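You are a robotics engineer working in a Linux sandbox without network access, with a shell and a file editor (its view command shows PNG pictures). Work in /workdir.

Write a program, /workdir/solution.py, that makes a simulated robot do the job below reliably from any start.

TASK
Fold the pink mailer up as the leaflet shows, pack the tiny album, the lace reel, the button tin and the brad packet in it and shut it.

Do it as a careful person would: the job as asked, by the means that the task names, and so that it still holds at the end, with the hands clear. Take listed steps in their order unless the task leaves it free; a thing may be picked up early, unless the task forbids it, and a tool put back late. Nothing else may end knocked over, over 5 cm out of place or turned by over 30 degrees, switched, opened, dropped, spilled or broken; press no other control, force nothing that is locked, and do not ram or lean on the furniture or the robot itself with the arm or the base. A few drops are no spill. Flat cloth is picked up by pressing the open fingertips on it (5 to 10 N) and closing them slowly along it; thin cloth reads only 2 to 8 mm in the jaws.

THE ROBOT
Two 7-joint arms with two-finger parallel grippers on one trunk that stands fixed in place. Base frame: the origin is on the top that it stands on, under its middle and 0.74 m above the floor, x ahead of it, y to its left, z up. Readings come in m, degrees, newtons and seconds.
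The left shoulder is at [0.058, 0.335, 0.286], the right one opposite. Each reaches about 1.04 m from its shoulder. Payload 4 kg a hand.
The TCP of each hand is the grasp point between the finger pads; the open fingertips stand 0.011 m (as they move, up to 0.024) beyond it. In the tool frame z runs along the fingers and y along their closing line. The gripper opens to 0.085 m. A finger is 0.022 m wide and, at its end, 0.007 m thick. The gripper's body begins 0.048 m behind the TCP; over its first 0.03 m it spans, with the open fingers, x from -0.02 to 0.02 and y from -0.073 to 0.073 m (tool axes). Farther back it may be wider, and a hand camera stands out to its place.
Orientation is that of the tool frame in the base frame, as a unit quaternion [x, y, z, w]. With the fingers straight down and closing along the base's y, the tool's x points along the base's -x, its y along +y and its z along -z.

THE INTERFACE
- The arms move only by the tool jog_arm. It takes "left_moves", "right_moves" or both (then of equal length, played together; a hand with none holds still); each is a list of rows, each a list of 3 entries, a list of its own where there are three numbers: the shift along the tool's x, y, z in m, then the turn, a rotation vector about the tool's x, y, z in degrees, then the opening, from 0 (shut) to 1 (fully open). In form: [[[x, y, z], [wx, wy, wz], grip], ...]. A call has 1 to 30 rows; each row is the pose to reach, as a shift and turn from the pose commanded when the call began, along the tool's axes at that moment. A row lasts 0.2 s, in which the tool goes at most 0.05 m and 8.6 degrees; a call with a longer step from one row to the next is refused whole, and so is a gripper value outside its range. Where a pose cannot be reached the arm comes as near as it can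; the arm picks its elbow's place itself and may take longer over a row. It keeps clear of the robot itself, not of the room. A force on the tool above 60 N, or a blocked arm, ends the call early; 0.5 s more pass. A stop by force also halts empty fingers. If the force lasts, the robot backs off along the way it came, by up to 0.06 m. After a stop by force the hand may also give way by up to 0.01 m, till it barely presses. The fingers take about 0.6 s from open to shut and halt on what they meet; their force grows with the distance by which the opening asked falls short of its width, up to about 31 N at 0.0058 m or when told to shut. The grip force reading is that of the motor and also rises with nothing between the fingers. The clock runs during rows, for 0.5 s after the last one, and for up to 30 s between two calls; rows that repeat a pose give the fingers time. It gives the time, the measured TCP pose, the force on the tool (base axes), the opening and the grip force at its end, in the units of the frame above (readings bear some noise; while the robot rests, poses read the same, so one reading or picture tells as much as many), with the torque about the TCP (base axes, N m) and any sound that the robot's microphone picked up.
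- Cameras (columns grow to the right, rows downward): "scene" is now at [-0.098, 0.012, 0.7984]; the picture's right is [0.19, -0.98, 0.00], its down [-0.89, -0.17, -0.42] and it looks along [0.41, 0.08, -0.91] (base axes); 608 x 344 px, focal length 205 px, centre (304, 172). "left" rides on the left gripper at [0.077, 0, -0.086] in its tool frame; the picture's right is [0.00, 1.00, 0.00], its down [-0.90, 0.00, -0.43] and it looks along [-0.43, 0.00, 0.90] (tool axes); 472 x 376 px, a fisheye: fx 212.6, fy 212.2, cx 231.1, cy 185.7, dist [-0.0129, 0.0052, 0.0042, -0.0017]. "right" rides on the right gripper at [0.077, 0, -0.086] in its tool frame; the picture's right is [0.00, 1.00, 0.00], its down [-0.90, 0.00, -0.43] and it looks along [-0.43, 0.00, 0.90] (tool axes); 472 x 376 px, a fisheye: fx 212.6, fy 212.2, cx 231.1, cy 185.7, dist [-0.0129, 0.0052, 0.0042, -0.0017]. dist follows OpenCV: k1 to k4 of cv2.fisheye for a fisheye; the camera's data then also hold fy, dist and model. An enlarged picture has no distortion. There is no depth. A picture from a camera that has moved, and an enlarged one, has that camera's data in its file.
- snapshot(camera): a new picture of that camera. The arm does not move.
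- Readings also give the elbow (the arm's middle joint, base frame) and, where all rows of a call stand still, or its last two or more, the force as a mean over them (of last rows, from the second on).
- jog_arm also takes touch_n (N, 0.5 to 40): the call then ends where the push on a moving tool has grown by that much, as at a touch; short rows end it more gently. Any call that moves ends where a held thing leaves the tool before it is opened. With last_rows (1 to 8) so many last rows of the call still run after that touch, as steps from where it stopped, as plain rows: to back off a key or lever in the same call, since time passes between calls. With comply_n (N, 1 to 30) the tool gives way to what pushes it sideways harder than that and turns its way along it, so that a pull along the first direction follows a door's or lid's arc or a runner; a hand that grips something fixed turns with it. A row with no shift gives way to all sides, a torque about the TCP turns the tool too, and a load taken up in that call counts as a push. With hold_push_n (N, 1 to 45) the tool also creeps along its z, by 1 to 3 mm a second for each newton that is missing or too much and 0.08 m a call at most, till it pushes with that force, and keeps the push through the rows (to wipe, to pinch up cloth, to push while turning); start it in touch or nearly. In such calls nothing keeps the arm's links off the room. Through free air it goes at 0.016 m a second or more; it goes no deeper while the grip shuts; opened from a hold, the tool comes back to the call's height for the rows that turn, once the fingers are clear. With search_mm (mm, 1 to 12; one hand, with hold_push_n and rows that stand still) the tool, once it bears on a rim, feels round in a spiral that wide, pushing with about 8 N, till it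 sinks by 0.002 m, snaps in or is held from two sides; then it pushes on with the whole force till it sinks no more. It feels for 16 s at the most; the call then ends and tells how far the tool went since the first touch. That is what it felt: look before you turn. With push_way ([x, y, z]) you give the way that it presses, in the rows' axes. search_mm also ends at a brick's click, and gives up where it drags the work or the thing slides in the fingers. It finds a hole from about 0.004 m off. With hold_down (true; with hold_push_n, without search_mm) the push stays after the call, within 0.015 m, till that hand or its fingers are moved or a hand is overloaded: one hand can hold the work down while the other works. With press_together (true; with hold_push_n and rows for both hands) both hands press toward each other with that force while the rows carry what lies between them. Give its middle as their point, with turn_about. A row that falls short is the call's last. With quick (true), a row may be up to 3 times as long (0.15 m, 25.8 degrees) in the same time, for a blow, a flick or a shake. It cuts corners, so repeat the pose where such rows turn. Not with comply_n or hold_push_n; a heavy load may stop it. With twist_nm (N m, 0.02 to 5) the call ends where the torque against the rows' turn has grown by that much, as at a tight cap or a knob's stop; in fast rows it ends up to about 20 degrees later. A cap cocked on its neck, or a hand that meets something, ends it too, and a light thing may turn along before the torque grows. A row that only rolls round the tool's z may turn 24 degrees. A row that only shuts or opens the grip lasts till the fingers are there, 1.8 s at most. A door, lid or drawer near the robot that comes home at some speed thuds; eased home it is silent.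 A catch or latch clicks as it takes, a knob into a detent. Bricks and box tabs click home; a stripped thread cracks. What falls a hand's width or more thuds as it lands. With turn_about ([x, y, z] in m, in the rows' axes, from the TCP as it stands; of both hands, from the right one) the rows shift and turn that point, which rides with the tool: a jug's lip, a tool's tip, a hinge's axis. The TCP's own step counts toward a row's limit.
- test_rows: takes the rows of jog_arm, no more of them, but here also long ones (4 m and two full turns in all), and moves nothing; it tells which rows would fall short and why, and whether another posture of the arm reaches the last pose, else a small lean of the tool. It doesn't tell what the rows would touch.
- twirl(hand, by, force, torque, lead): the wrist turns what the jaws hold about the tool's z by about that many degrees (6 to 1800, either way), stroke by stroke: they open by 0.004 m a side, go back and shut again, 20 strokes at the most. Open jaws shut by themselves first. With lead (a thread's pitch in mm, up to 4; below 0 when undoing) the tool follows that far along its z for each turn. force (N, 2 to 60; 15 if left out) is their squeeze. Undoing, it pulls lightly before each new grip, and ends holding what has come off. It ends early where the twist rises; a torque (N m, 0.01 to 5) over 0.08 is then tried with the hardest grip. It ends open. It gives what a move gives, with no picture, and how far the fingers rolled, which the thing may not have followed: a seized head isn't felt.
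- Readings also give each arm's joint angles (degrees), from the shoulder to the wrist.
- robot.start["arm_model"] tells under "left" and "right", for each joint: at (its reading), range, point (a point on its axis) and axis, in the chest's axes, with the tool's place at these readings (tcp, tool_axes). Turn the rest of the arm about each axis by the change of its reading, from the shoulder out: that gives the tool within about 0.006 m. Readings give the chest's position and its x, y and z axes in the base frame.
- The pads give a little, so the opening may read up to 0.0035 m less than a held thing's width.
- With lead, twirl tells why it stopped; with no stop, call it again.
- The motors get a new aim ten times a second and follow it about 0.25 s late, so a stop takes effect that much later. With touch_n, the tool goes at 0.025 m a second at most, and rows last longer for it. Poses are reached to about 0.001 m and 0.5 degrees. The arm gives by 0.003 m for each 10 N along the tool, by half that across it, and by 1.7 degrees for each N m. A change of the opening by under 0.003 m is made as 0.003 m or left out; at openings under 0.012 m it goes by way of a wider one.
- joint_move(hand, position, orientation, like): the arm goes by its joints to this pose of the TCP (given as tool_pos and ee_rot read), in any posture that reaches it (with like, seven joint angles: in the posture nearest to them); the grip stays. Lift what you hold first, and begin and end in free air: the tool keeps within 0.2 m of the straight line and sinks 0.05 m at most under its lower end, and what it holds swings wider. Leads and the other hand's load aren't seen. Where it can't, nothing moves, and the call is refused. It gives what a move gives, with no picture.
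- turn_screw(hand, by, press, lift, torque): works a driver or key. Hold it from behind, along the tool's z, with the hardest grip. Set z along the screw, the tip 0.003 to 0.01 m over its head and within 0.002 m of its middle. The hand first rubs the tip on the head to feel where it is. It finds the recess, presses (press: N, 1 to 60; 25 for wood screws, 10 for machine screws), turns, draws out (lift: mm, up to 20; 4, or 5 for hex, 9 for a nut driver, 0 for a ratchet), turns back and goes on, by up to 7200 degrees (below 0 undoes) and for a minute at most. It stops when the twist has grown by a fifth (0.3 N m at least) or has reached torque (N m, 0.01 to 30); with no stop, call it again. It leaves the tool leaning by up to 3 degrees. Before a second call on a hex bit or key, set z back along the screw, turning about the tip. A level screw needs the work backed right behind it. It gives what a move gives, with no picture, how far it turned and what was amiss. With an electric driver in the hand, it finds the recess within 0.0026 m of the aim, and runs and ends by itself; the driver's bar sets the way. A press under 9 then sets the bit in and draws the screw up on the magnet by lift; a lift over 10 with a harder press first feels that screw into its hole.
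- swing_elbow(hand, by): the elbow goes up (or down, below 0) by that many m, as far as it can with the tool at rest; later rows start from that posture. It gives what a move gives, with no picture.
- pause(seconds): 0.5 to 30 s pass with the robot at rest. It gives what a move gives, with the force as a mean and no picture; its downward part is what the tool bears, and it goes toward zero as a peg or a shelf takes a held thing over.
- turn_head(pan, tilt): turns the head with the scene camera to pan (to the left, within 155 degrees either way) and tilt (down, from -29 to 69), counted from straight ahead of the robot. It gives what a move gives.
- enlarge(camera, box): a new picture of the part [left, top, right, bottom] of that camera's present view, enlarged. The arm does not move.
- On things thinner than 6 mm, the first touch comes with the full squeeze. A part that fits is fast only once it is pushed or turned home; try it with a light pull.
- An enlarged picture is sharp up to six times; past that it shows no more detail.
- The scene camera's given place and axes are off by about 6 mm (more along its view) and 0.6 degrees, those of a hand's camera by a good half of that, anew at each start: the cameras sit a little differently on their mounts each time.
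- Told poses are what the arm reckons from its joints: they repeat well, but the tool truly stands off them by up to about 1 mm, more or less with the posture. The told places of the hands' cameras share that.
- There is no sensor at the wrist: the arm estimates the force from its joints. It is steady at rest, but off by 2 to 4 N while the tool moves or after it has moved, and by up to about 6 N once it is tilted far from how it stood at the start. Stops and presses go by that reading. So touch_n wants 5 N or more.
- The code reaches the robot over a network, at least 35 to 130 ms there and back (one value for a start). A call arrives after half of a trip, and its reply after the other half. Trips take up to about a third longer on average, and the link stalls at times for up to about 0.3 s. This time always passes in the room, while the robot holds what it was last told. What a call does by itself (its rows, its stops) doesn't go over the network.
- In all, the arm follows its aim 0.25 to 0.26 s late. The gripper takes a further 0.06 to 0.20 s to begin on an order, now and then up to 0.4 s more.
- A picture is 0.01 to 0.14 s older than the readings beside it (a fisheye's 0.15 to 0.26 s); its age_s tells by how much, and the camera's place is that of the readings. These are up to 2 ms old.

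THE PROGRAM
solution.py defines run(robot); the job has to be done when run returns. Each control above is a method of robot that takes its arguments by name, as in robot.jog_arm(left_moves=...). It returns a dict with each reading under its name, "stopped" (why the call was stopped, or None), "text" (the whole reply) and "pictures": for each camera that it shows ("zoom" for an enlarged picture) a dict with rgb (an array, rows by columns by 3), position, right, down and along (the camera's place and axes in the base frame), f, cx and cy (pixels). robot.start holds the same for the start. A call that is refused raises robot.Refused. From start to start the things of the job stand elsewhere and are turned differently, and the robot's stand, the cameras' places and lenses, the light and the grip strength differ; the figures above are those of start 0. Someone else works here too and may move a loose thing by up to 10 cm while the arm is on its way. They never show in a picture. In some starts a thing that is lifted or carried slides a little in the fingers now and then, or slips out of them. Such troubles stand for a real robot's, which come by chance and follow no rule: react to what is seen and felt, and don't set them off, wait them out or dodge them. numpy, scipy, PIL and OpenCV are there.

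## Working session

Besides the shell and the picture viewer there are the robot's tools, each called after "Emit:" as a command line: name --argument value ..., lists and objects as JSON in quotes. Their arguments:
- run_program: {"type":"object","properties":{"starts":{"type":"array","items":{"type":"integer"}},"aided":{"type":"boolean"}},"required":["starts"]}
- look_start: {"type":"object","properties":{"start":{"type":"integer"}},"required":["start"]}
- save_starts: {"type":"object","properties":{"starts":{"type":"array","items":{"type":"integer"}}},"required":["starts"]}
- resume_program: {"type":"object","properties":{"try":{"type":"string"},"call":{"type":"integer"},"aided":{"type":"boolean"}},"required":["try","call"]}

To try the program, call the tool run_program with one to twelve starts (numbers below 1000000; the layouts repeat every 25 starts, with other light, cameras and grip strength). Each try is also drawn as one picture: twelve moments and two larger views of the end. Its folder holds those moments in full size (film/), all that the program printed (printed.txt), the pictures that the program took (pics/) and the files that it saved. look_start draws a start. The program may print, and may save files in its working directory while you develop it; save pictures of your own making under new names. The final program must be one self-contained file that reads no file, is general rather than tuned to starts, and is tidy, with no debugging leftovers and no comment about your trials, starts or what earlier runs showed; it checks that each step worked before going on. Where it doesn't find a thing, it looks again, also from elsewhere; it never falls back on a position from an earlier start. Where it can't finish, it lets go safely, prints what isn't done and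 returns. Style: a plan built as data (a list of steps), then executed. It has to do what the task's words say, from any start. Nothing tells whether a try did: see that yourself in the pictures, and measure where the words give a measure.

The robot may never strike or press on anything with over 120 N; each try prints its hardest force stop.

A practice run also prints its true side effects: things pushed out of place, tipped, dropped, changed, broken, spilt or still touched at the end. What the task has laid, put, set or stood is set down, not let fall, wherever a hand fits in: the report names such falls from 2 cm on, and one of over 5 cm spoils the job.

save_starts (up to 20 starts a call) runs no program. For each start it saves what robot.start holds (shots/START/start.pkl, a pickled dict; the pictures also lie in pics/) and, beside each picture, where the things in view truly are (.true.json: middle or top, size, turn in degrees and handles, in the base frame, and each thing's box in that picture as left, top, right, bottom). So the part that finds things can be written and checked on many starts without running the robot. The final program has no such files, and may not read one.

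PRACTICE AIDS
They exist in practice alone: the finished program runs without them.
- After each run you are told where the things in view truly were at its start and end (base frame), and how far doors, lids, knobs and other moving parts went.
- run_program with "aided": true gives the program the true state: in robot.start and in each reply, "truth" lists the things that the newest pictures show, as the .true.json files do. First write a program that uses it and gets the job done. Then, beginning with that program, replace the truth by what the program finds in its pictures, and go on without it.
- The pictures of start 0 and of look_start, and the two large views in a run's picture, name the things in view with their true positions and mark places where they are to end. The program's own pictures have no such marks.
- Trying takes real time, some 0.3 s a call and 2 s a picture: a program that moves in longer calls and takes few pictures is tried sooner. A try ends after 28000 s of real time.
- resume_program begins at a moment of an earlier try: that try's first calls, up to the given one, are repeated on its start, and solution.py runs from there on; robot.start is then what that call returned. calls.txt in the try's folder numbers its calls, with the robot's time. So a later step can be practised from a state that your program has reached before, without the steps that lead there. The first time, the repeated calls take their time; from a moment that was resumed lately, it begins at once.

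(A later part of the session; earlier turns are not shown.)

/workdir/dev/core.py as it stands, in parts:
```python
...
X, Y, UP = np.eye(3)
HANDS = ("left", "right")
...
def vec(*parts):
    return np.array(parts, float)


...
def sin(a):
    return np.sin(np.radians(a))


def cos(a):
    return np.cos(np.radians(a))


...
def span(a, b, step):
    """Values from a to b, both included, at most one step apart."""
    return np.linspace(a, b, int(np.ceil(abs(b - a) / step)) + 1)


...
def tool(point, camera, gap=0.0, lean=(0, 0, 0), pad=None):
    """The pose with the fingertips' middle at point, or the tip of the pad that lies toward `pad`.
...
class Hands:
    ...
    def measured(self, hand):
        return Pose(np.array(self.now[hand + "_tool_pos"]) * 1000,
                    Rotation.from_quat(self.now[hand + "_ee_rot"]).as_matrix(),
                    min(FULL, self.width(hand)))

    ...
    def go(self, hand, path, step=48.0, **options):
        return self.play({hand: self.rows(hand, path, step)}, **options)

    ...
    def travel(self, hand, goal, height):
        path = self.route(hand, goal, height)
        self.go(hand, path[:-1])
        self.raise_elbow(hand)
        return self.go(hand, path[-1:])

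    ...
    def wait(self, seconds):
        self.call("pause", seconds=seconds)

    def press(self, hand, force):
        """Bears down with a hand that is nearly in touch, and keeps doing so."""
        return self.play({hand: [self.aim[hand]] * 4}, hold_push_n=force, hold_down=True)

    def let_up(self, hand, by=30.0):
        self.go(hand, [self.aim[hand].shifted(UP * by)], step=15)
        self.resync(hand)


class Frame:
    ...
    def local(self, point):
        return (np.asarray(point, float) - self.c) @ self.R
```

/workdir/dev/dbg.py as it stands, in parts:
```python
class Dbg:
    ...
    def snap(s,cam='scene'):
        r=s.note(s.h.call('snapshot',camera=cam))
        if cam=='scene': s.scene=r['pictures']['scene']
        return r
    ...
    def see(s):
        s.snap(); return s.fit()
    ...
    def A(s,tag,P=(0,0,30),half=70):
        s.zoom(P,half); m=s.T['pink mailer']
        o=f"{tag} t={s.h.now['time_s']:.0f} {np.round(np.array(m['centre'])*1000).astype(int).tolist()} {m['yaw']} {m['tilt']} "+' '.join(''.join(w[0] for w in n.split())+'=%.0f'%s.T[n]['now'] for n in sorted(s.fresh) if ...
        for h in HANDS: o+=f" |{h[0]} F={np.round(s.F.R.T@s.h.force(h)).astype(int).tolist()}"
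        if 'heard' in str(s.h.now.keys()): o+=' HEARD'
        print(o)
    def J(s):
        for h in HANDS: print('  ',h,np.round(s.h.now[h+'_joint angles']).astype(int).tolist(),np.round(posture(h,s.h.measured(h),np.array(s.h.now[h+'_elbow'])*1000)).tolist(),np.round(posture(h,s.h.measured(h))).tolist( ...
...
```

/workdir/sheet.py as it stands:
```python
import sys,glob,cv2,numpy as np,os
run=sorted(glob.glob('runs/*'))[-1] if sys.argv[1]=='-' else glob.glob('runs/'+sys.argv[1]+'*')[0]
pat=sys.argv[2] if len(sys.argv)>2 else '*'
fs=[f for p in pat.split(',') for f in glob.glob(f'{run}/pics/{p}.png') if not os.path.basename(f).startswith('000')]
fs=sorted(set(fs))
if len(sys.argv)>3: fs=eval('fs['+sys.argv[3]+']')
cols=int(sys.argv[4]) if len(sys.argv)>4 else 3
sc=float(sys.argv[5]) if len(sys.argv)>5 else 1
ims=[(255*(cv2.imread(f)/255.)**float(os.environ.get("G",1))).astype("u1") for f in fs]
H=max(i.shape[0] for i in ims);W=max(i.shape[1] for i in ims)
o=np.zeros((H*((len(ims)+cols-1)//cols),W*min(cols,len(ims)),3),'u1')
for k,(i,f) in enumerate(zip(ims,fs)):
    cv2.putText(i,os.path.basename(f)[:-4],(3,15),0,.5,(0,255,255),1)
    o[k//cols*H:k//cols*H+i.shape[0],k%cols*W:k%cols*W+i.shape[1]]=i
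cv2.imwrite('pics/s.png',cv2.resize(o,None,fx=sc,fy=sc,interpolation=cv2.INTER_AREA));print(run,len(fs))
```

View /workdir/pics/s.png

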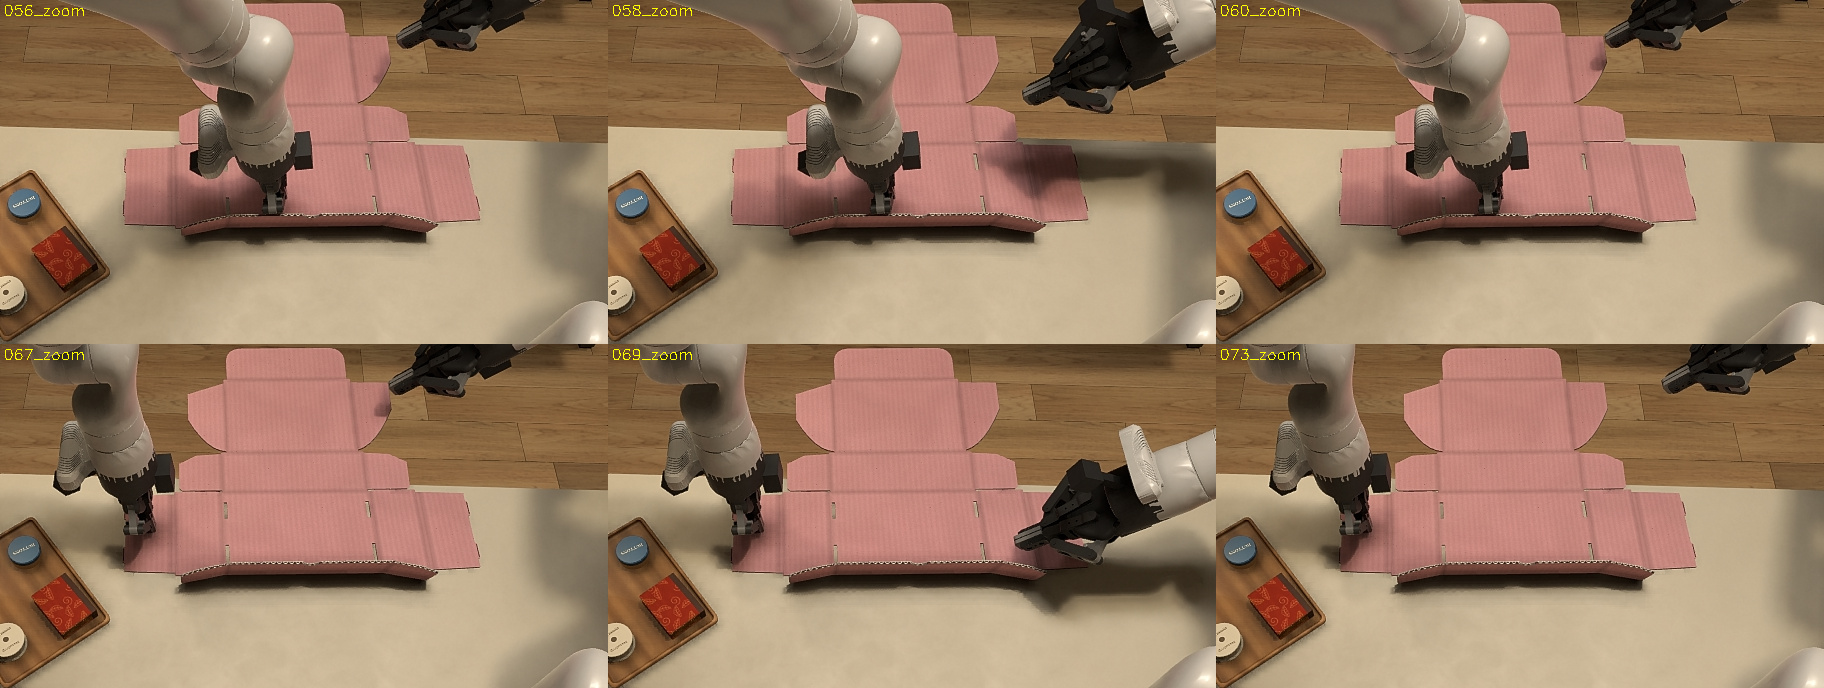

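```bash
cd /workdir; cat > dev/e3.py <<'E'
def arc(hinge,out,a,r): return np.asarray(hinge,float)+out*r*cos(a)+UP*r*sin(a)
def back(d):
    h=d.h; F=d.see()
    hinge=vec(70,66.5,0)
    push=lambda a,dx=0: F(tool(arc(hinge,Y,a,np.interp(a,[30,120],[155,115]))+X*dx,-X,0,X*np.interp(a,[60,150],[62,40])+Y*np.interp(a,[0,70,150],[0,18,10])))
    h.travel('right',push(-22,dx=110),100); d.J()
    h.go('right',[push(a) for a in span(-22,10,10)]); d.A('10',half=100)
    h.go('right',[push(a) for a in span(10,50,10)]); d.A('50',half=100)
    h.go('right',[push(a) for a in span(50,95,10)]); d.A('95',half=100); d.J()
    h.go('right',[push(a) for a in span(95,25,10)]); d.A('25',half=100)
    h.let_up('left')
    h.travel('left',F(tool((-212,0,4),-X,0,-X*8)),100); h.press('left',35); F=d.see(); d.A('held',half=100)
    h.go('right',[push(a) for a in span(25,148,10)]); d.A('152',half=100); d.J()
    h.wait(15)
    h.go('right',[push(a) for a in span(148,60,10)]+[push(60,dx=120)]); d.A('free',half=100)
    h.let_up('left')
def run(robot):
    d=Dbg(robot); back(d)
E
cat dev/core.py dev/dbg.py dev/e3.py > solution.py; sed -n 32,38p runs/036*/calls.txt
```

```text
32 54.8 s snapshot
33 55.9 s jog_arm
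34 57.9 s swing_elbow
35 58.9 s jog_arm
36 60.2 s jog_arm
37 60.3 s snapshot
38 60.4 s enlarge
```

Emit:
resume_program --try "036_start13" --call 37 --aided true

```text
start 13: the program ran to its end; ended at 106 s after 24 calls; force stops 0; side effects: none; picture: runs/037_start13/film.png
truly, at the start (base frame, m): pink mailer middle [0.298, -0.162, 0.002], turned 100.0 degrees; tiny album middle [0.271, 0.174, 0.014], turned 132.0 degrees; pink mailer inside top [0.294, -0.163, 0.003], turned 100.0 degrees; lace reel middle [0.218, 0.24, 0.014], turned 129.0 degrees; button tin middle [0.349, 0.236, 0.014], turned 121.0 degrees; brad packet middle [0.298, 0.3, 0.013], turned 125.0 degrees; pink mailer right front ear middle [0.37, -0.012, 0.002], turned to -0.0 degrees (shut 90.0, open 0.0); pink mailer right outer wall middle [0.273, -0.024, 0.002], turned to 0.0 degrees (shut 90.0, open 0.0); pink mailer front wall middle [0.395, -0.144, 0.002], turned to 0.0 degrees (shut 90.0, open 0.0); pink mailer right wall top middle [0.266, 0.012, 0.002], turned to 0.0 degrees (shut 90.0, open 0.0); pink mailer right inner wall middle [0.26, 0.046, 0.002], turned to 0.0 degrees (shut 90.0, open 0.0); wooden goods platter middle [0.285, 0.236, 0.005], turned 129.0 degrees; pink mailer right back ear middle [0.178, -0.047, 0.002], turned to 0.0 degrees (shut 90.0, open 0.0); pink mailer back wall middle [0.201, -0.18, 0.002], turned to -0.0 degrees (shut 90.0, open 0.0); pink mailer left front ear middle [0.419, -0.277, 0.002], turned to -0.0 degrees (shut 90.0, open 0.0); pink mailer left outer wall middle [0.324, -0.301, 0.002], turned to 0.0 degrees (shut 90.0, open 0.0)
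truly, at the end (base frame, m): pink mailer middle [0.399, -0.139, 0.002], turned -87.0 degrees; tiny album middle [0.271, 0.174, 0.014], turned 132.0 degrees; pink mailer inside top [0.403, -0.138, 0.003], turned -87.0 degrees; lace reel middle [0.218, 0.24, 0.014], turned 129.0 degrees; button tin middle [0.349, 0.236, 0.014], turned 121.0 degrees; brad packet middle [0.298, 0.3, 0.013], turned 125.0 degrees; pink mailer left inner wall middle [0.39, 0.073, 0.002], turned to 0.5 degrees (shut 90.0, open 0.0); pink mailer left wall top middle [0.391, 0.038, 0.002], turned to -0.5 degrees (shut 90.0, open 0.0); pink mailer left outer wall middle [0.393, 0.002, 0.002], turned to 0.0 degrees (shut 90.0, open 0.0); pink mailer left back ear middle [0.463, -0.001, 0.033], turned to -0.8 degrees (shut 90.0, open 0.0); pink mailer left front ear middle [0.312, -0.008, 0.029], turned to -10.4 degrees (shut 90.0, open 0.0); pink mailer right lid wing middle [0.466, -0.256, 0.132], turned to 16.8 degrees (shut 90.0, open 0.0); pink mailer left lid wing middle [0.462, -0.014, 0.132], turned to 0.1 degrees (shut 90.0, open 0.0); pink mailer right back ear middle [0.475, -0.27, 0.033], turned to -0.8 degrees (shut 90.0, open 0.0); pink mailer right inner wall middle [0.409, -0.351, 0.002], turned to 0.1 degrees (shut 90.0, open 0.0); wooden goods platter middle [0.285, 0.236, 0.005], turned 129.0 degrees
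truly, parts that move: pink mailer right front ear turns from 90 (shut) to 0 (open) degrees: -0 at the start, -10.6 to -0 on the way, -10.5 at the end; pink mailer right outer wall turns from 90 (shut) to 0 (open) degrees: 0 at the start, 0 to 0.2 on the way, 0 at the end; pink mailer front wall turns from 90 (shut) to 0 (open) degrees: 0 at the start, 0 to 74.8 on the way, 74.3 at the end; pink mailer right wall top turns from 90 (shut) to 0 (open) degrees: 0 at the start, 0 to 0 on the way, -0 at the end; pink mailer right inner wall turns from 90 (shut) to 0 (open) degrees: 0 at the start, 0 to 0.1 on the way, 0.1 at the end; pink mailer right back ear turns from 90 (shut) to 0 (open) degrees: 0 at the start, -10.8 to 0.1 on the way, -0.8 at the end; pink mailer back wall turns from 90 (shut) to 0 (open) degrees: -0 at the start, -0.5 to 101.7 on the way, 47.3 at the end; pink mailer left front ear turns from 90 (shut) to 0 (open) degrees: -0 at the start, -10.5 to -0 on the way, -10.4 at the end
   left [58, 44, 10, 104, -32, 21, -113] [461.0, 20.0, 116.0] [461.0, 18.0, 130.0]
   right [-33, 84, -14, 56, -39, 80, 140] [651.0, 79.0, 139.0] [651.0, 85.0, 145.0]
10 t=71 [404, -140, 2] -88.0 0 bw=18 fw=74 lfe=-10 l=6 rlw=42 |l F=[-4, -2, 19] |r F=[0, 5, -4]
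50 t=73 [407, -138, 2] -86.0 0 bw=57 fw=74 lfe=-10 l=7 rlw=43 |l F=[-5, 0, 19] |r F=[-1, 7, -3]
95 t=75 [406, -139, 2] -86.0 0 bw=102 fw=74 lfe=-10 l=7 rlw=20 |l F=[-4, 0, 19] |r F=[-3, 5, 0]
   left [58, 44, 10, 104, -32, 20, -113] [460.0, 20.0, 116.0] [460.0, 18.0, 131.0]
   right [-26, 49, -14, 97, -37, 73, 128] [493.0, 72.0, 127.0] [493.0, 79.0, 135.0]
25 t=77 [406, -139, 2] -86.0 0 bw=48 fw=74 lfe=-10 rlw=22 |l F=[-4, 0, 19] |r F=[-1, 4, -1]
held t=82 [403, -137, 2] -86.0 0 bw=47 lfe=-10 rlw=21 |l F=[-7, -7, 36] |r F=[-2, 4, -1]
152 t=86 [399, -139, 2] -87.0 0 lbe=-4 l=26 rbe=-4 rfe=-11 rlw=17 |l F=[-4, -7, 34] |r F=[-3, 6, 4]
   left [40, 38, 12, 116, -33, 26, -92] [402.0, 25.0, 94.0] [402.0, 22.0, 107.0]
   right [-23, 42, -13, 116, -36, 51, 136] [397.0, 50.0, 135.0] [397.0, 56.0, 144.0]
free t=105 [399, -139, 2] -87.0 0 lfe=-10 rlw=17 |l F=[-4, -7, 34] |r F=[-3, 4, 0]
```

```bash
cd /workdir; python3 sheet.py - '*zoom*' -7: 4 .8; tail -1 runs/037*/calls.txt
```

```text
runs/037_start13 7
61 105.9 s jog_arm
```

View /workdir/pics/s.png

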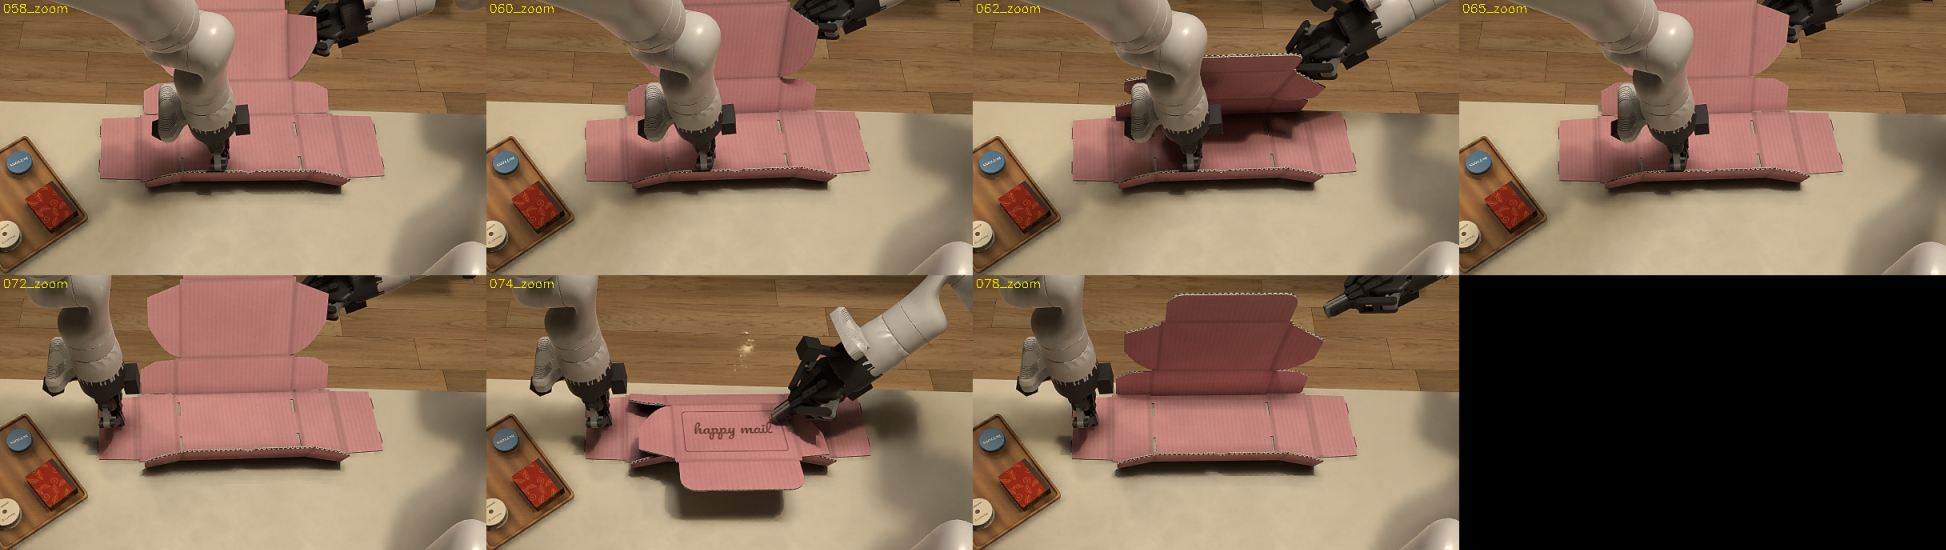

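```bash
cd /workdir; ls; ls dev; cat dev/core.py; cat dev/dbg.py; cat dev/e3.py
```

```text
dev
geo.py
montage.py
pics
rect.py
runs
sheet.py
shots
solution.py
start0
tops.py
core.py
dbg.py
e1.py
e2.py
e3.py
e4.py
kin.py
lib0.py
import numpy as np
import cv2
from scipy.spatial.transform import Rotation

# Lengths are in mm and angles in degrees, except at the robot's interface.
X, Y, UP = np.eye(3)
HANDS = ("left", "right")
SHOULDER = {"left": np.array([60.0, 330, 286]), "right": np.array([60.0, -330, 286])}
FULL = 85.0


def vec(*parts):
    return np.array(parts, float)


def unit(v):
    return np.asarray(v, float) / np.linalg.norm(v)


def sin(a):
    return np.sin(np.radians(a))


def cos(a):
    return np.cos(np.radians(a))


def wrap(a):
    return (a + 180) % 360 - 180


def turn(axis, angle):
    return Rotation.from_rotvec(unit(axis) * np.radians(angle)).as_matrix()


def span(a, b, step):
    """Values from a to b, both included, at most one step apart."""
    return np.linspace(a, b, int(np.ceil(abs(b - a) / step)) + 1)


class Pose:
    """A hand's TCP, its axes and the gap between its fingers."""

    def __init__(self, p, R, gap):
        self.p, self.R, self.gap = np.asarray(p, float), R, gap

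    def shifted(self, d):
        return Pose(self.p + d, self.R, self.gap)

    def opened(self, gap):
        return Pose(self.p, self.R, gap)

    @property
    def wrist(self):
        return self.p - self.R[:, 2] * 309.5

    @property
    def tip(self):
        return self.p + self.R[:, 2] * finger_reach(self.gap)


def finger_reach(gap):
    """How far the fingertips stand beyond the TCP."""
    return 24.0 - 0.935 * (56.9 - np.sqrt(57.1 ** 2 - (gap / 2 - 4.9) ** 2))


def tool(point, camera, gap=0.0, lean=(0, 0, 0), pad=None):
    """The pose with the fingertips' middle at point, or the tip of the pad that lies toward `pad`.

    lean points where the hand's body leans to, and its length is the angle from upright.
    """
    angle = np.linalg.norm(lean)
    tilt = turn(np.cross(UP, lean), angle) if angle > 1e-6 else np.eye(3)
    x = unit(camera)
    R = tilt @ np.column_stack([x, np.cross(-UP, x), -UP])
    p = np.asarray(point, float) - R[:, 2] * finger_reach(gap)
    if pad is not None:
        p -= R[:, 1] * np.sign(R[:, 1] @ pad) * gap / 2
    return Pose(p, R, gap)


def lean_and_heading(R):
    axis = np.cross(UP, -R[:, 2])
    angle = np.arctan2(np.linalg.norm(axis), -R[2, 2])
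    tilt = axis * angle / max(np.linalg.norm(axis), 1e-9)
    x = Rotation.from_rotvec(-tilt).apply(R[:, 0])
    return tilt, np.degrees(np.arctan2(x[1], x[0]))


def blend(a, b, t, winding=0):
    """The pose part way from a to b; winding adds whole turns about the upright."""
    (ta, ha), (tb, hb) = lean_and_heading(a.R), lean_and_heading(b.R)
    h = ha + (wrap(hb - ha) + 360 * winding) * t
    upright = np.array([[cos(h), sin(h), 0], [sin(h), -cos(h), 0], [0, 0, -1]])
    return Pose(a.p + (b.p - a.p) * t, Rotation.from_rotvec(ta + (tb - ta) * t).as_matrix() @ upright, b.gap)


def top_elbow(hand, pose):
    d = pose.wrist - SHOULDER[hand]
    reach = np.linalg.norm(d)
    along = np.clip((421 ** 2 - 314 ** 2 + reach ** 2) / (2 * reach), -420, 420)
    return SHOULDER[hand] + d / reach * along + unit(UP - d * d[2] / reach ** 2) * np.sqrt(421 ** 2 - along ** 2)


def posture(hand, pose, elbow=None):
    """Shoulder-to-wrist distance, wrist bend and wrist roll of an arm, by default with its elbow on top."""
    x, y, z = unit(pose.wrist - (top_elbow(hand, pose) if elbow is None else elbow)) @ pose.R
    return np.linalg.norm(pose.wrist - SHOULDER[hand]), np.degrees(np.arccos(z)), np.degrees(np.arctan2(y, x))


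class Hands:
    """Moves the two hands through poses given in the base frame."""

    def __init__(self, robot):
        self.robot = robot
        self.now = robot.start
        self.aim = {}
        for hand in HANDS:
            self.aim[hand] = self.measured(hand)

    def call(self, name, **args):
        reply = getattr(self.robot, name)(**args)
        if "left_tool_pos" in reply:
            self.now = reply
        return reply

    def measured(self, hand):
        return Pose(np.array(self.now[hand + "_tool_pos"]) * 1000,
                    Rotation.from_quat(self.now[hand + "_ee_rot"]).as_matrix(),
                    min(FULL, self.width(hand)))

    def resync(self, hand):
        self.aim[hand] = self.measured(hand).opened(self.aim[hand].gap)

    def width(self, hand):
        return self.now[hand + "_width"] * 1000

    def force(self, hand):
        return np.array(self.now[hand + "_ft_force"])

    def play(self, rows, **options):
        """Runs one pose a row for each hand given; returns why it stopped, or None."""
        count = max(len(r) for r in rows.values())
        rows = {h: r + [r[-1]] * (count - len(r)) for h, r in rows.items()}
        for first in range(0, count, 30):
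            moves = {}
            for hand, poses in rows.items():
                a = self.aim[hand]
                moves[hand + "_moves"] = [
                    [(a.R.T @ (q.p - a.p) / 1000).tolist(),
                     np.degrees(Rotation.from_matrix(a.R.T @ q.R).as_rotvec()).tolist(),
                     float(np.clip(q.gap / FULL, 0, 1))] for q in poses[first:first + 30]]
                self.aim[hand] = poses[first:first + 30][-1]
            reply = self.call("jog_arm", **moves, **options)
            short = [h for h in rows if any(k.startswith(h + " hand out of reach") for k in reply)]
            if short: print("   SHORT", [(k, reply[k]) for k in reply if "out of reach" in k])
            if reply["stopped"]:
                if "touch_n" not in options: print("   STOP", reply["stopped"])
                for hand in rows:
                    self.resync(hand)
                return reply["stopped"]
        return None

    def rows(self, hand, path, step=48.0, start=None):
        rows, last = [], start or self.aim[hand]
        for pose in path:
            angle = np.degrees(Rotation.from_matrix(last.R.T @ pose.R).magnitude())
            n = max(1, int(np.ceil(max(np.linalg.norm(pose.p - last.p) / step, angle / 8.0) - 1e-6)))
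            rows += [blend(last, pose, (i + 1) / n) for i in range(n)]
            last = pose
        return rows

    def go(self, hand, path, step=48.0, **options):
        return self.play({hand: self.rows(hand, path, step)}, **options)

    def route(self, hand, goal, height):
        """Waypoints up to a height, across with the wrist kept off its stops, and down to the goal."""
        start = self.aim[hand]
        a = start.shifted(UP * max(0, height - start.tip[2]))
        b = goal.shifted(UP * max(0, height - goal.tip[2]))
        roll = posture(hand, start, np.array(self.now[hand + "_elbow"]) * 1000)[2]
        for t in np.linspace(0, 1, 16):
            roll += wrap(posture(hand, blend(a, b, t))[2] - roll)
        winding = int(np.sign(roll)) if abs(roll) > 180 else 0
        if winding:
            winding = -winding
        parts = 6 if winding else 2
        return [a] + [blend(a, b, (i + 1) / parts, winding) for i in range(parts)] + [goal]

    def travel(self, hand, goal, height):
        path = self.route(hand, goal, height)
        self.go(hand, path[:-1])
        self.raise_elbow(hand)
        return self.go(hand, path[-1:])

    def raise_elbow(self, hand):
        """Turning the wrist lets the elbow drift sideways, toward the other arm; this puts it back on top."""
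        sag = top_elbow(hand, self.aim[hand])[2] - self.now[hand + "_elbow"][2] * 1000
        if sag > 6:
            self.call("swing_elbow", hand=hand, by=0.3)

    def wait(self, seconds):
        self.call("pause", seconds=seconds)

    def press(self, hand, force):
        """Bears down with a hand that is nearly in touch, and keeps doing so."""
        return self.play({hand: [self.aim[hand]] * 4}, hold_push_n=force, hold_down=True)

    def let_up(self, hand, by=30.0):
        self.go(hand, [self.aim[hand].shifted(UP * by)], step=15)
        self.resync(hand)


class Frame:
    """A place and heading on the table; calling it carries a pose or point into the base frame."""

    def __init__(self, x, y, yaw):
        self.c, self.yaw, self.R = vec(x, y, 0), yaw, turn(UP, yaw)

    def __call__(self, thing):
        if isinstance(thing, Pose):
            return Pose(self.c + self.R @ thing.p, self.R @ thing.R, thing.gap)
        if isinstance(thing, list):
            return [self(t) for t in thing]
        return np.asarray(thing, float) @ self.R.T + self.c

    def local(self, point):
        return (np.asarray(point, float) - self.c) @ self.R
class Dbg:
    def __init__(s,robot,gaps=None):
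        s.h=Hands(robot); s.T={}; s.scene=None
        for k,g in (gaps or {}).items(): s.h.aim[k].gap=g
        for k in HANDS:
            if s.h.aim[k].gap<2: s.h.aim[k].gap=0
    def note(s,r):
        s.fresh=[]
        for t in r.get('truth') or []:
            n=t['name'].replace('pink mailer ',''); s.T[n]=t; s.fresh.append(n)
        return r
    def snap(s,cam='scene'):
        r=s.note(s.h.call('snapshot',camera=cam))
        if cam=='scene': s.scene=r['pictures']['scene']
        return r
    def fit(s):
        V={'front wall':(0,-66.5),'back wall':(0,66.4),'right outer wall':(108.4,0),'left outer wall':(-108.4,0)}
        A=[(0,0)];B=[s.T['pink mailer']['centre'][:2]]
        for n in s.fresh:
            if n in V: A.append(V[n]);B.append(s.T[n]['pivot'][:2])
        A=np.array(A);B=np.array(B)*1000;a=A-A.mean(0);c=B-B.mean(0)
        th=np.degrees(np.arctan2((a[:,0]*c[:,1]-a[:,1]*c[:,0]).sum(),(a*c).sum())) if len(A)>3 else s.T['pink mailer']['yaw']
        s.F=Frame(*(B.mean(0)-turn(UP,th)[:2,:2]@A.mean(0)),th); return s.F
    def see(s):
        s.snap(); return s.fit()
    def zoom(s,P=(0,0,30),half=60):
        if s.scene is None: s.see()
        c=s.scene; d=s.F(P)/1000-c['position']; z=d@c['along']
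        u=c['cx']+c['f']*(d@c['right'])/z; v=c['cy']+c['f']*(d@c['down'])/z
        return s.note(s.h.call('enlarge',camera='scene',box=[int(u-half),int(v-half*.56),int(u+half),int(v+half*.56)]))
    def A(s,tag,P=(0,0,30),half=70):
        s.zoom(P,half); m=s.T['pink mailer']
        o=f"{tag} t={s.h.now['time_s']:.0f} {np.round(np.array(m['centre'])*1000).astype(int).tolist()} {m['yaw']} {m['tilt']} "+' '.join(''.join(w[0] for w in n.split())+'=%.0f'%s.T[n]['now'] for n in sorted(s.fresh) if 'now' in s.T[n] and abs(s.T[n]['now'])>1.4)
        for h in HANDS: o+=f" |{h[0]} F={np.round(s.F.R.T@s.h.force(h)).astype(int).tolist()}"
        if 'heard' in str(s.h.now.keys()): o+=' HEARD'
        print(o)
    def J(s):
        for h in HANDS: print('  ',h,np.round(s.h.now[h+'_joint angles']).astype(int).tolist(),np.round(posture(h,s.h.measured(h),np.array(s.h.now[h+'_elbow'])*1000)).tolist(),np.round(posture(h,s.h.measured(h))).tolist())
_call=Hands.call
def _c(self,name,**a):
    r=_call(self,name,**a)
    for k in r:
        if 'sound' in k or 'heard' in k or 'micro' in k: print('   SOUND',k,r[k])
    return r
Hands.call=_c
def arc(hinge,out,a,r): return np.asarray(hinge,float)+out*r*cos(a)+UP*r*sin(a)
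def back(d):
    h=d.h; F=d.see()
    hinge=vec(70,66.5,0)
    push=lambda a,dx=0: F(tool(arc(hinge,Y,a,np.interp(a,[30,120],[155,115]))+X*dx,-X,0,X*np.interp(a,[60,150],[62,40])+Y*np.interp(a,[0,70,150],[0,18,10])))
    h.travel('right',push(-22,dx=110),100); d.J()
    h.go('right',[push(a) for a in span(-22,10,10)]); d.A('10',half=100)
    h.go('right',[push(a) for a in span(10,50,10)]); d.A('50',half=100)
    h.go('right',[push(a) for a in span(50,95,10)]); d.A('95',half=100); d.J()
    h.go('right',[push(a) for a in span(95,25,10)]); d.A('25',half=100)
    h.let_up('left')
    h.travel('left',F(tool((-212,0,4),-X,0,-X*8)),100); h.press('left',35); F=d.see(); d.A('held',half=100)
    h.go('right',[push(a) for a in span(25,148,10)]); d.A('152',half=100); d.J()
    h.wait(15)
    h.go('right',[push(a) for a in span(148,60,10)]+[push(60,dx=120)]); d.A('free',half=100)
    h.let_up('left')
def run(robot):
    d=Dbg(robot); back(d)
```

```bash
cd /workdir; cat dev/e4.py; ls runs | tail -5; ls runs/037_start13 runs/037_start13/film runs/037_start13/pics; tail -8 runs/037_start13/calls.txt; cat runs/037_start13/printed.txt; cat sheet.py; cat dev/e2.py
```

```text
def arc(hinge,out,a,r): return np.asarray(hinge,float)+out*r*cos(a)+UP*r*sin(a)
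def run(robot):
    d=Dbg(robot); h=d.h; F=d.see()
    hinge=vec(128,66.5,0)
    push=lambda a,r=148,dx=0: F(tool(arc(hinge,Y,a,r)+X*dx,-X,0,X*45))
    d.A('s',(130,210,0),30); print(F.local(h.measured('right').tip))
    for a in (-15,-8,0,8,16,30):
        h.go('right',[push(a)]*2,step=15); d.A(a,(130,210,0),30); print(F.local(h.measured('right').tip))
033_start13
034_start13
035_start13
036_start13
037_start13
runs/037_start13:
calls.txt
film
film.png
pics
printed.txt
solution.py

runs/037_start13/film:
00_53s.png
01_58s.png
02_60s.png
03_60s.png
04_66s.png
05_71s.png
06_71s.png
07_77s.png
08_82s.png
09_82s.png
10_101s.png
11_106s.png

runs/037_start13/pics:
050_scene.json
050_scene.png
051_scene.json
051_scene.png
058_zoom.json
058_zoom.png
060_zoom.json
060_zoom.png
062_zoom.json
062_zoom.png
065_zoom.json
065_zoom.png
071_scene.json
071_scene.png
072_zoom.json
072_zoom.png
074_zoom.json
074_zoom.png
078_zoom.json
078_zoom.png
54 82.3 s snapshot
55 82.4 s enlarge
56 85.8 s jog_arm
57 85.9 s enlarge
58 101.5 s pause
59 104.7 s jog_arm
60 104.7 s enlarge
61 105.9 s jog_arm
   left [58, 44, 10, 104, -32, 21, -113] [461.0, 20.0, 116.0] [461.0, 18.0, 130.0]
   right [-33, 84, -14, 56, -39, 80, 140] [651.0, 79.0, 139.0] [651.0, 85.0, 145.0]
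10 t=71 [404, -140, 2] -88.0 0 bw=18 fw=74 lfe=-10 l=6 rlw=42 |l F=[-4, -2, 19] |r F=[0, 5, -4]
50 t=73 [407, -138, 2] -86.0 0 bw=57 fw=74 lfe=-10 l=7 rlw=43 |l F=[-5, 0, 19] |r F=[-1, 7, -3]
95 t=75 [406, -139, 2] -86.0 0 bw=102 fw=74 lfe=-10 l=7 rlw=20 |l F=[-4, 0, 19] |r F=[-3, 5, 0]
   left [58, 44, 10, 104, -32, 20, -113] [460.0, 20.0, 116.0] [460.0, 18.0, 131.0]
   right [-26, 49, -14, 97, -37, 73, 128] [493.0, 72.0, 127.0] [493.0, 79.0, 135.0]
25 t=77 [406, -139, 2] -86.0 0 bw=48 fw=74 lfe=-10 rlw=22 |l F=[-4, 0, 19] |r F=[-1, 4, -1]
held t=82 [403, -137, 2] -86.0 0 bw=47 lfe=-10 rlw=21 |l F=[-7, -7, 36] |r F=[-2, 4, -1]
152 t=86 [399, -139, 2] -87.0 0 lbe=-4 l=26 rbe=-4 rfe=-11 rlw=17 |l F=[-4, -7, 34] |r F=[-3, 6, 4]
   left [40, 38, 12, 116, -33, 26, -92] [402.0, 25.0, 94.0] [402.0, 22.0, 107.0]
   right [-23, 42, -13, 116, -36, 51, 136] [397.0, 50.0, 135.0] [397.0, 56.0, 144.0]
free t=105 [399, -139, 2] -87.0 0 lfe=-10 rlw=17 |l F=[-4, -7, 34] |r F=[-3, 4, 0]
import sys,glob,cv2,numpy as np,os
run=sorted(glob.glob('runs/*'))[-1] if sys.argv[1]=='-' else glob.glob('runs/'+sys.argv[1]+'*')[0]
pat=sys.argv[2] if len(sys.argv)>2 else '*'
fs=[f for p in pat.split(',') for f in glob.glob(f'{run}/pics/{p}.png') if not os.path.basename(f).startswith('000')]
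fs=sorted(set(fs))
if len(sys.argv)>3: fs=eval('fs['+sys.argv[3]+']')
cols=int(sys.argv[4]) if len(sys.argv)>4 else 3
sc=float(sys.argv[5]) if len(sys.argv)>5 else 1
ims=[(255*(cv2.imread(f)/255.)**float(os.environ.get("G",1))).astype("u1") for f in fs]
H=max(i.shape[0] for i in ims);W=max(i.shape[1] for i in ims)
o=np.zeros((H*((len(ims)+cols-1)//cols),W*min(cols,len(ims)),3),'u1')
for k,(i,f) in enumerate(zip(ims,fs)):
    cv2.putText(i,os.path.basename(f)[:-4],(3,15),0,.5,(0,255,255),1)
    o[k//cols*H:k//cols*H+i.shape[0],k%cols*W:k%cols*W+i.shape[1]]=i
cv2.imwrite('pics/s.png',cv2.resize(o,None,fx=sc,fy=sc,interpolation=cv2.INTER_AREA));print(run,len(fs))
def arc(hinge,out,a,r): return np.asarray(hinge,float)+out*r*cos(a)+UP*r*sin(a)
def front(d):
    h=d.h; F=d.see()
    out=-Y; hinge=vec(-25,-66.5,0); cam=-X
    hook=lambda a,r,z=0: F(tool(arc(hinge,out,a,r)+UP*z,cam,85,out*(8-a/3),out))
    h.travel('right',hook(0,75,20),100)
    h.travel('left',F(tool((0,45,4),Y,0,Y*10)),50); d.J()
    h.press('left',35); F=d.see(); d.A('held')
    h.go('right',[hook(0,71,5),hook(0,70,-.3)],step=20)
    h.go('right',[hook(0,53,-.3)]*2+[hook(a,53) for a in span(5,65,5)],step=5); d.A('hooked')
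    push=lambda a,r,g=25: F(tool(arc(hinge,out,a,r),cam,g,out*25,out))
    h.go('right',[hook(65,80),push(40,100),push(8,80)]+[push(a,54) for a in span(10,165,10)],step=20); d.A('over')
    h.go('right',[push(a,56) for a in span(165,75,15)]+[push(75,90)]); d.A('free')
    h.let_up('left')
def run(robot):
    d=Dbg(robot); front(d)
```

View /workdir/pics/blank.png

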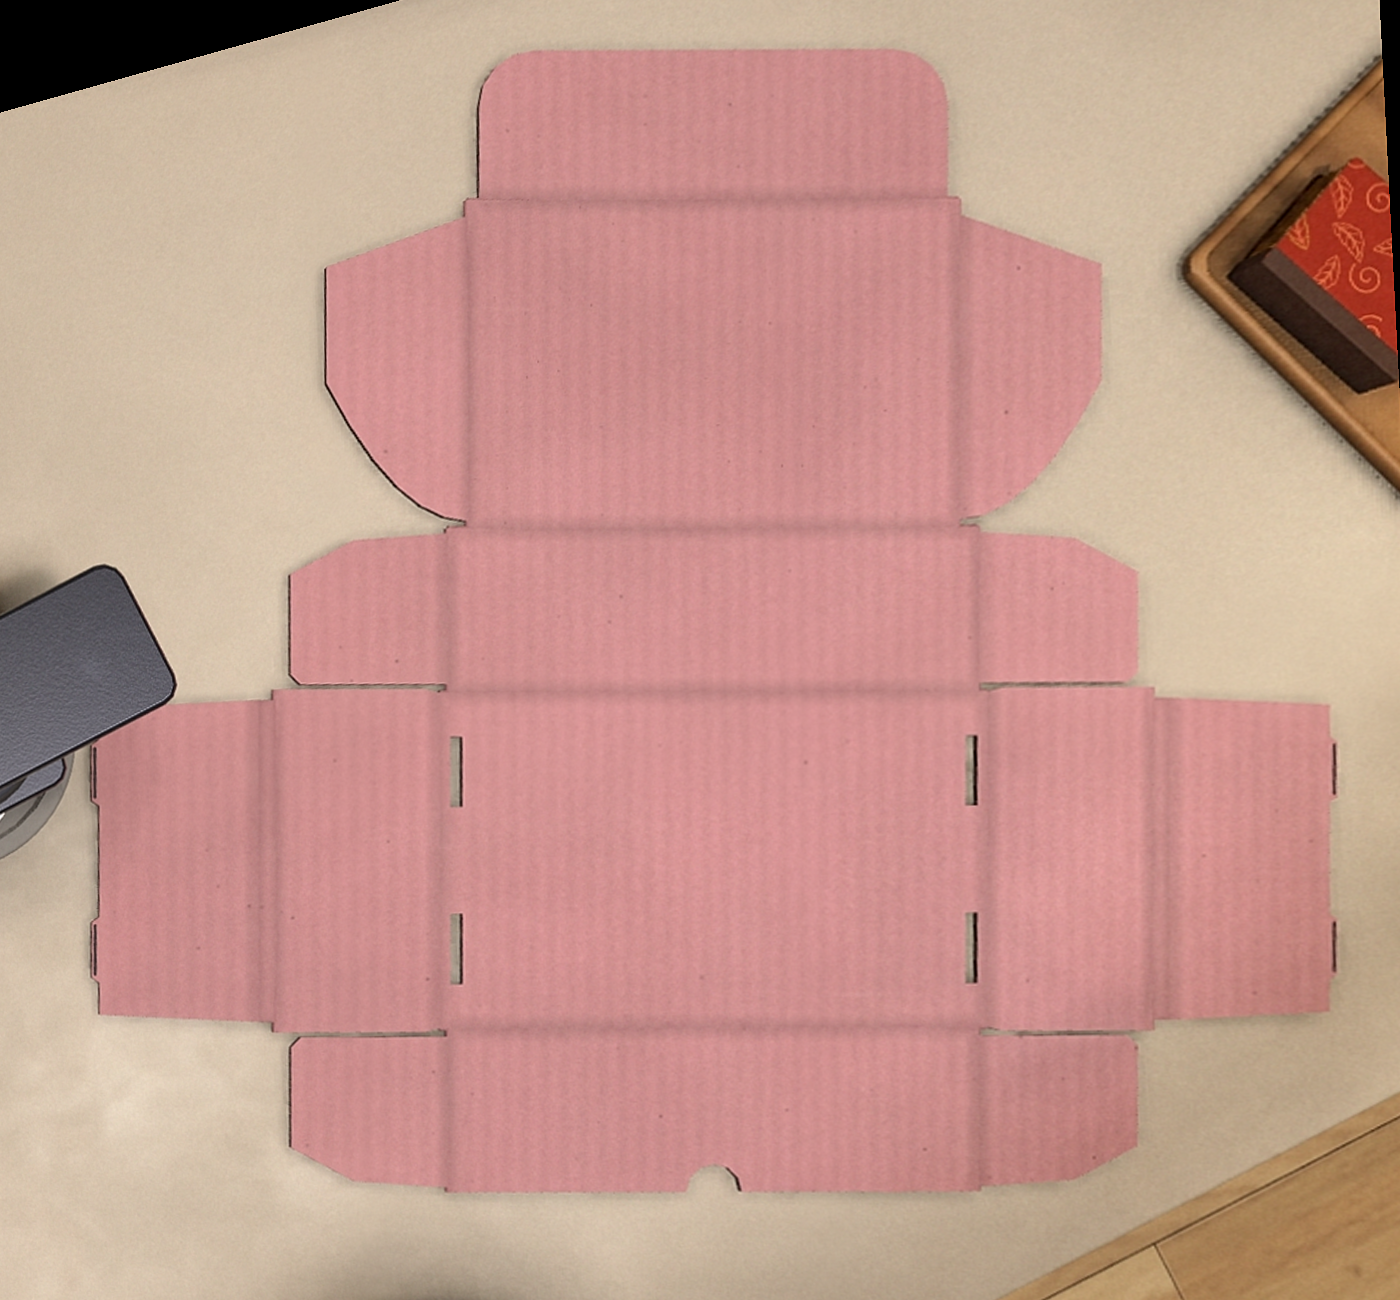

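```bash
cd /workdir; cat > dev/e5.py <<'E'
def run(robot):
    d=Dbg(robot); h=d.h; F=d.see()
    for n,t in d.T.items():
        if 'now' in t: print(n,t['now'],end='; ')
    print(F.c,F.yaw)
    for k in HANDS: print(k,F.local(h.measured(k).tip).round())
    d.A('s',(0,0,80),110)
    d.snap('left'); d.snap('right')
    for n,t in d.T.items():
        if 'now' in t: print(n,t['now'],end='; ')
E
cat dev/core.py dev/dbg.py dev/e5.py > solution.py
```

```text
(no output)
```

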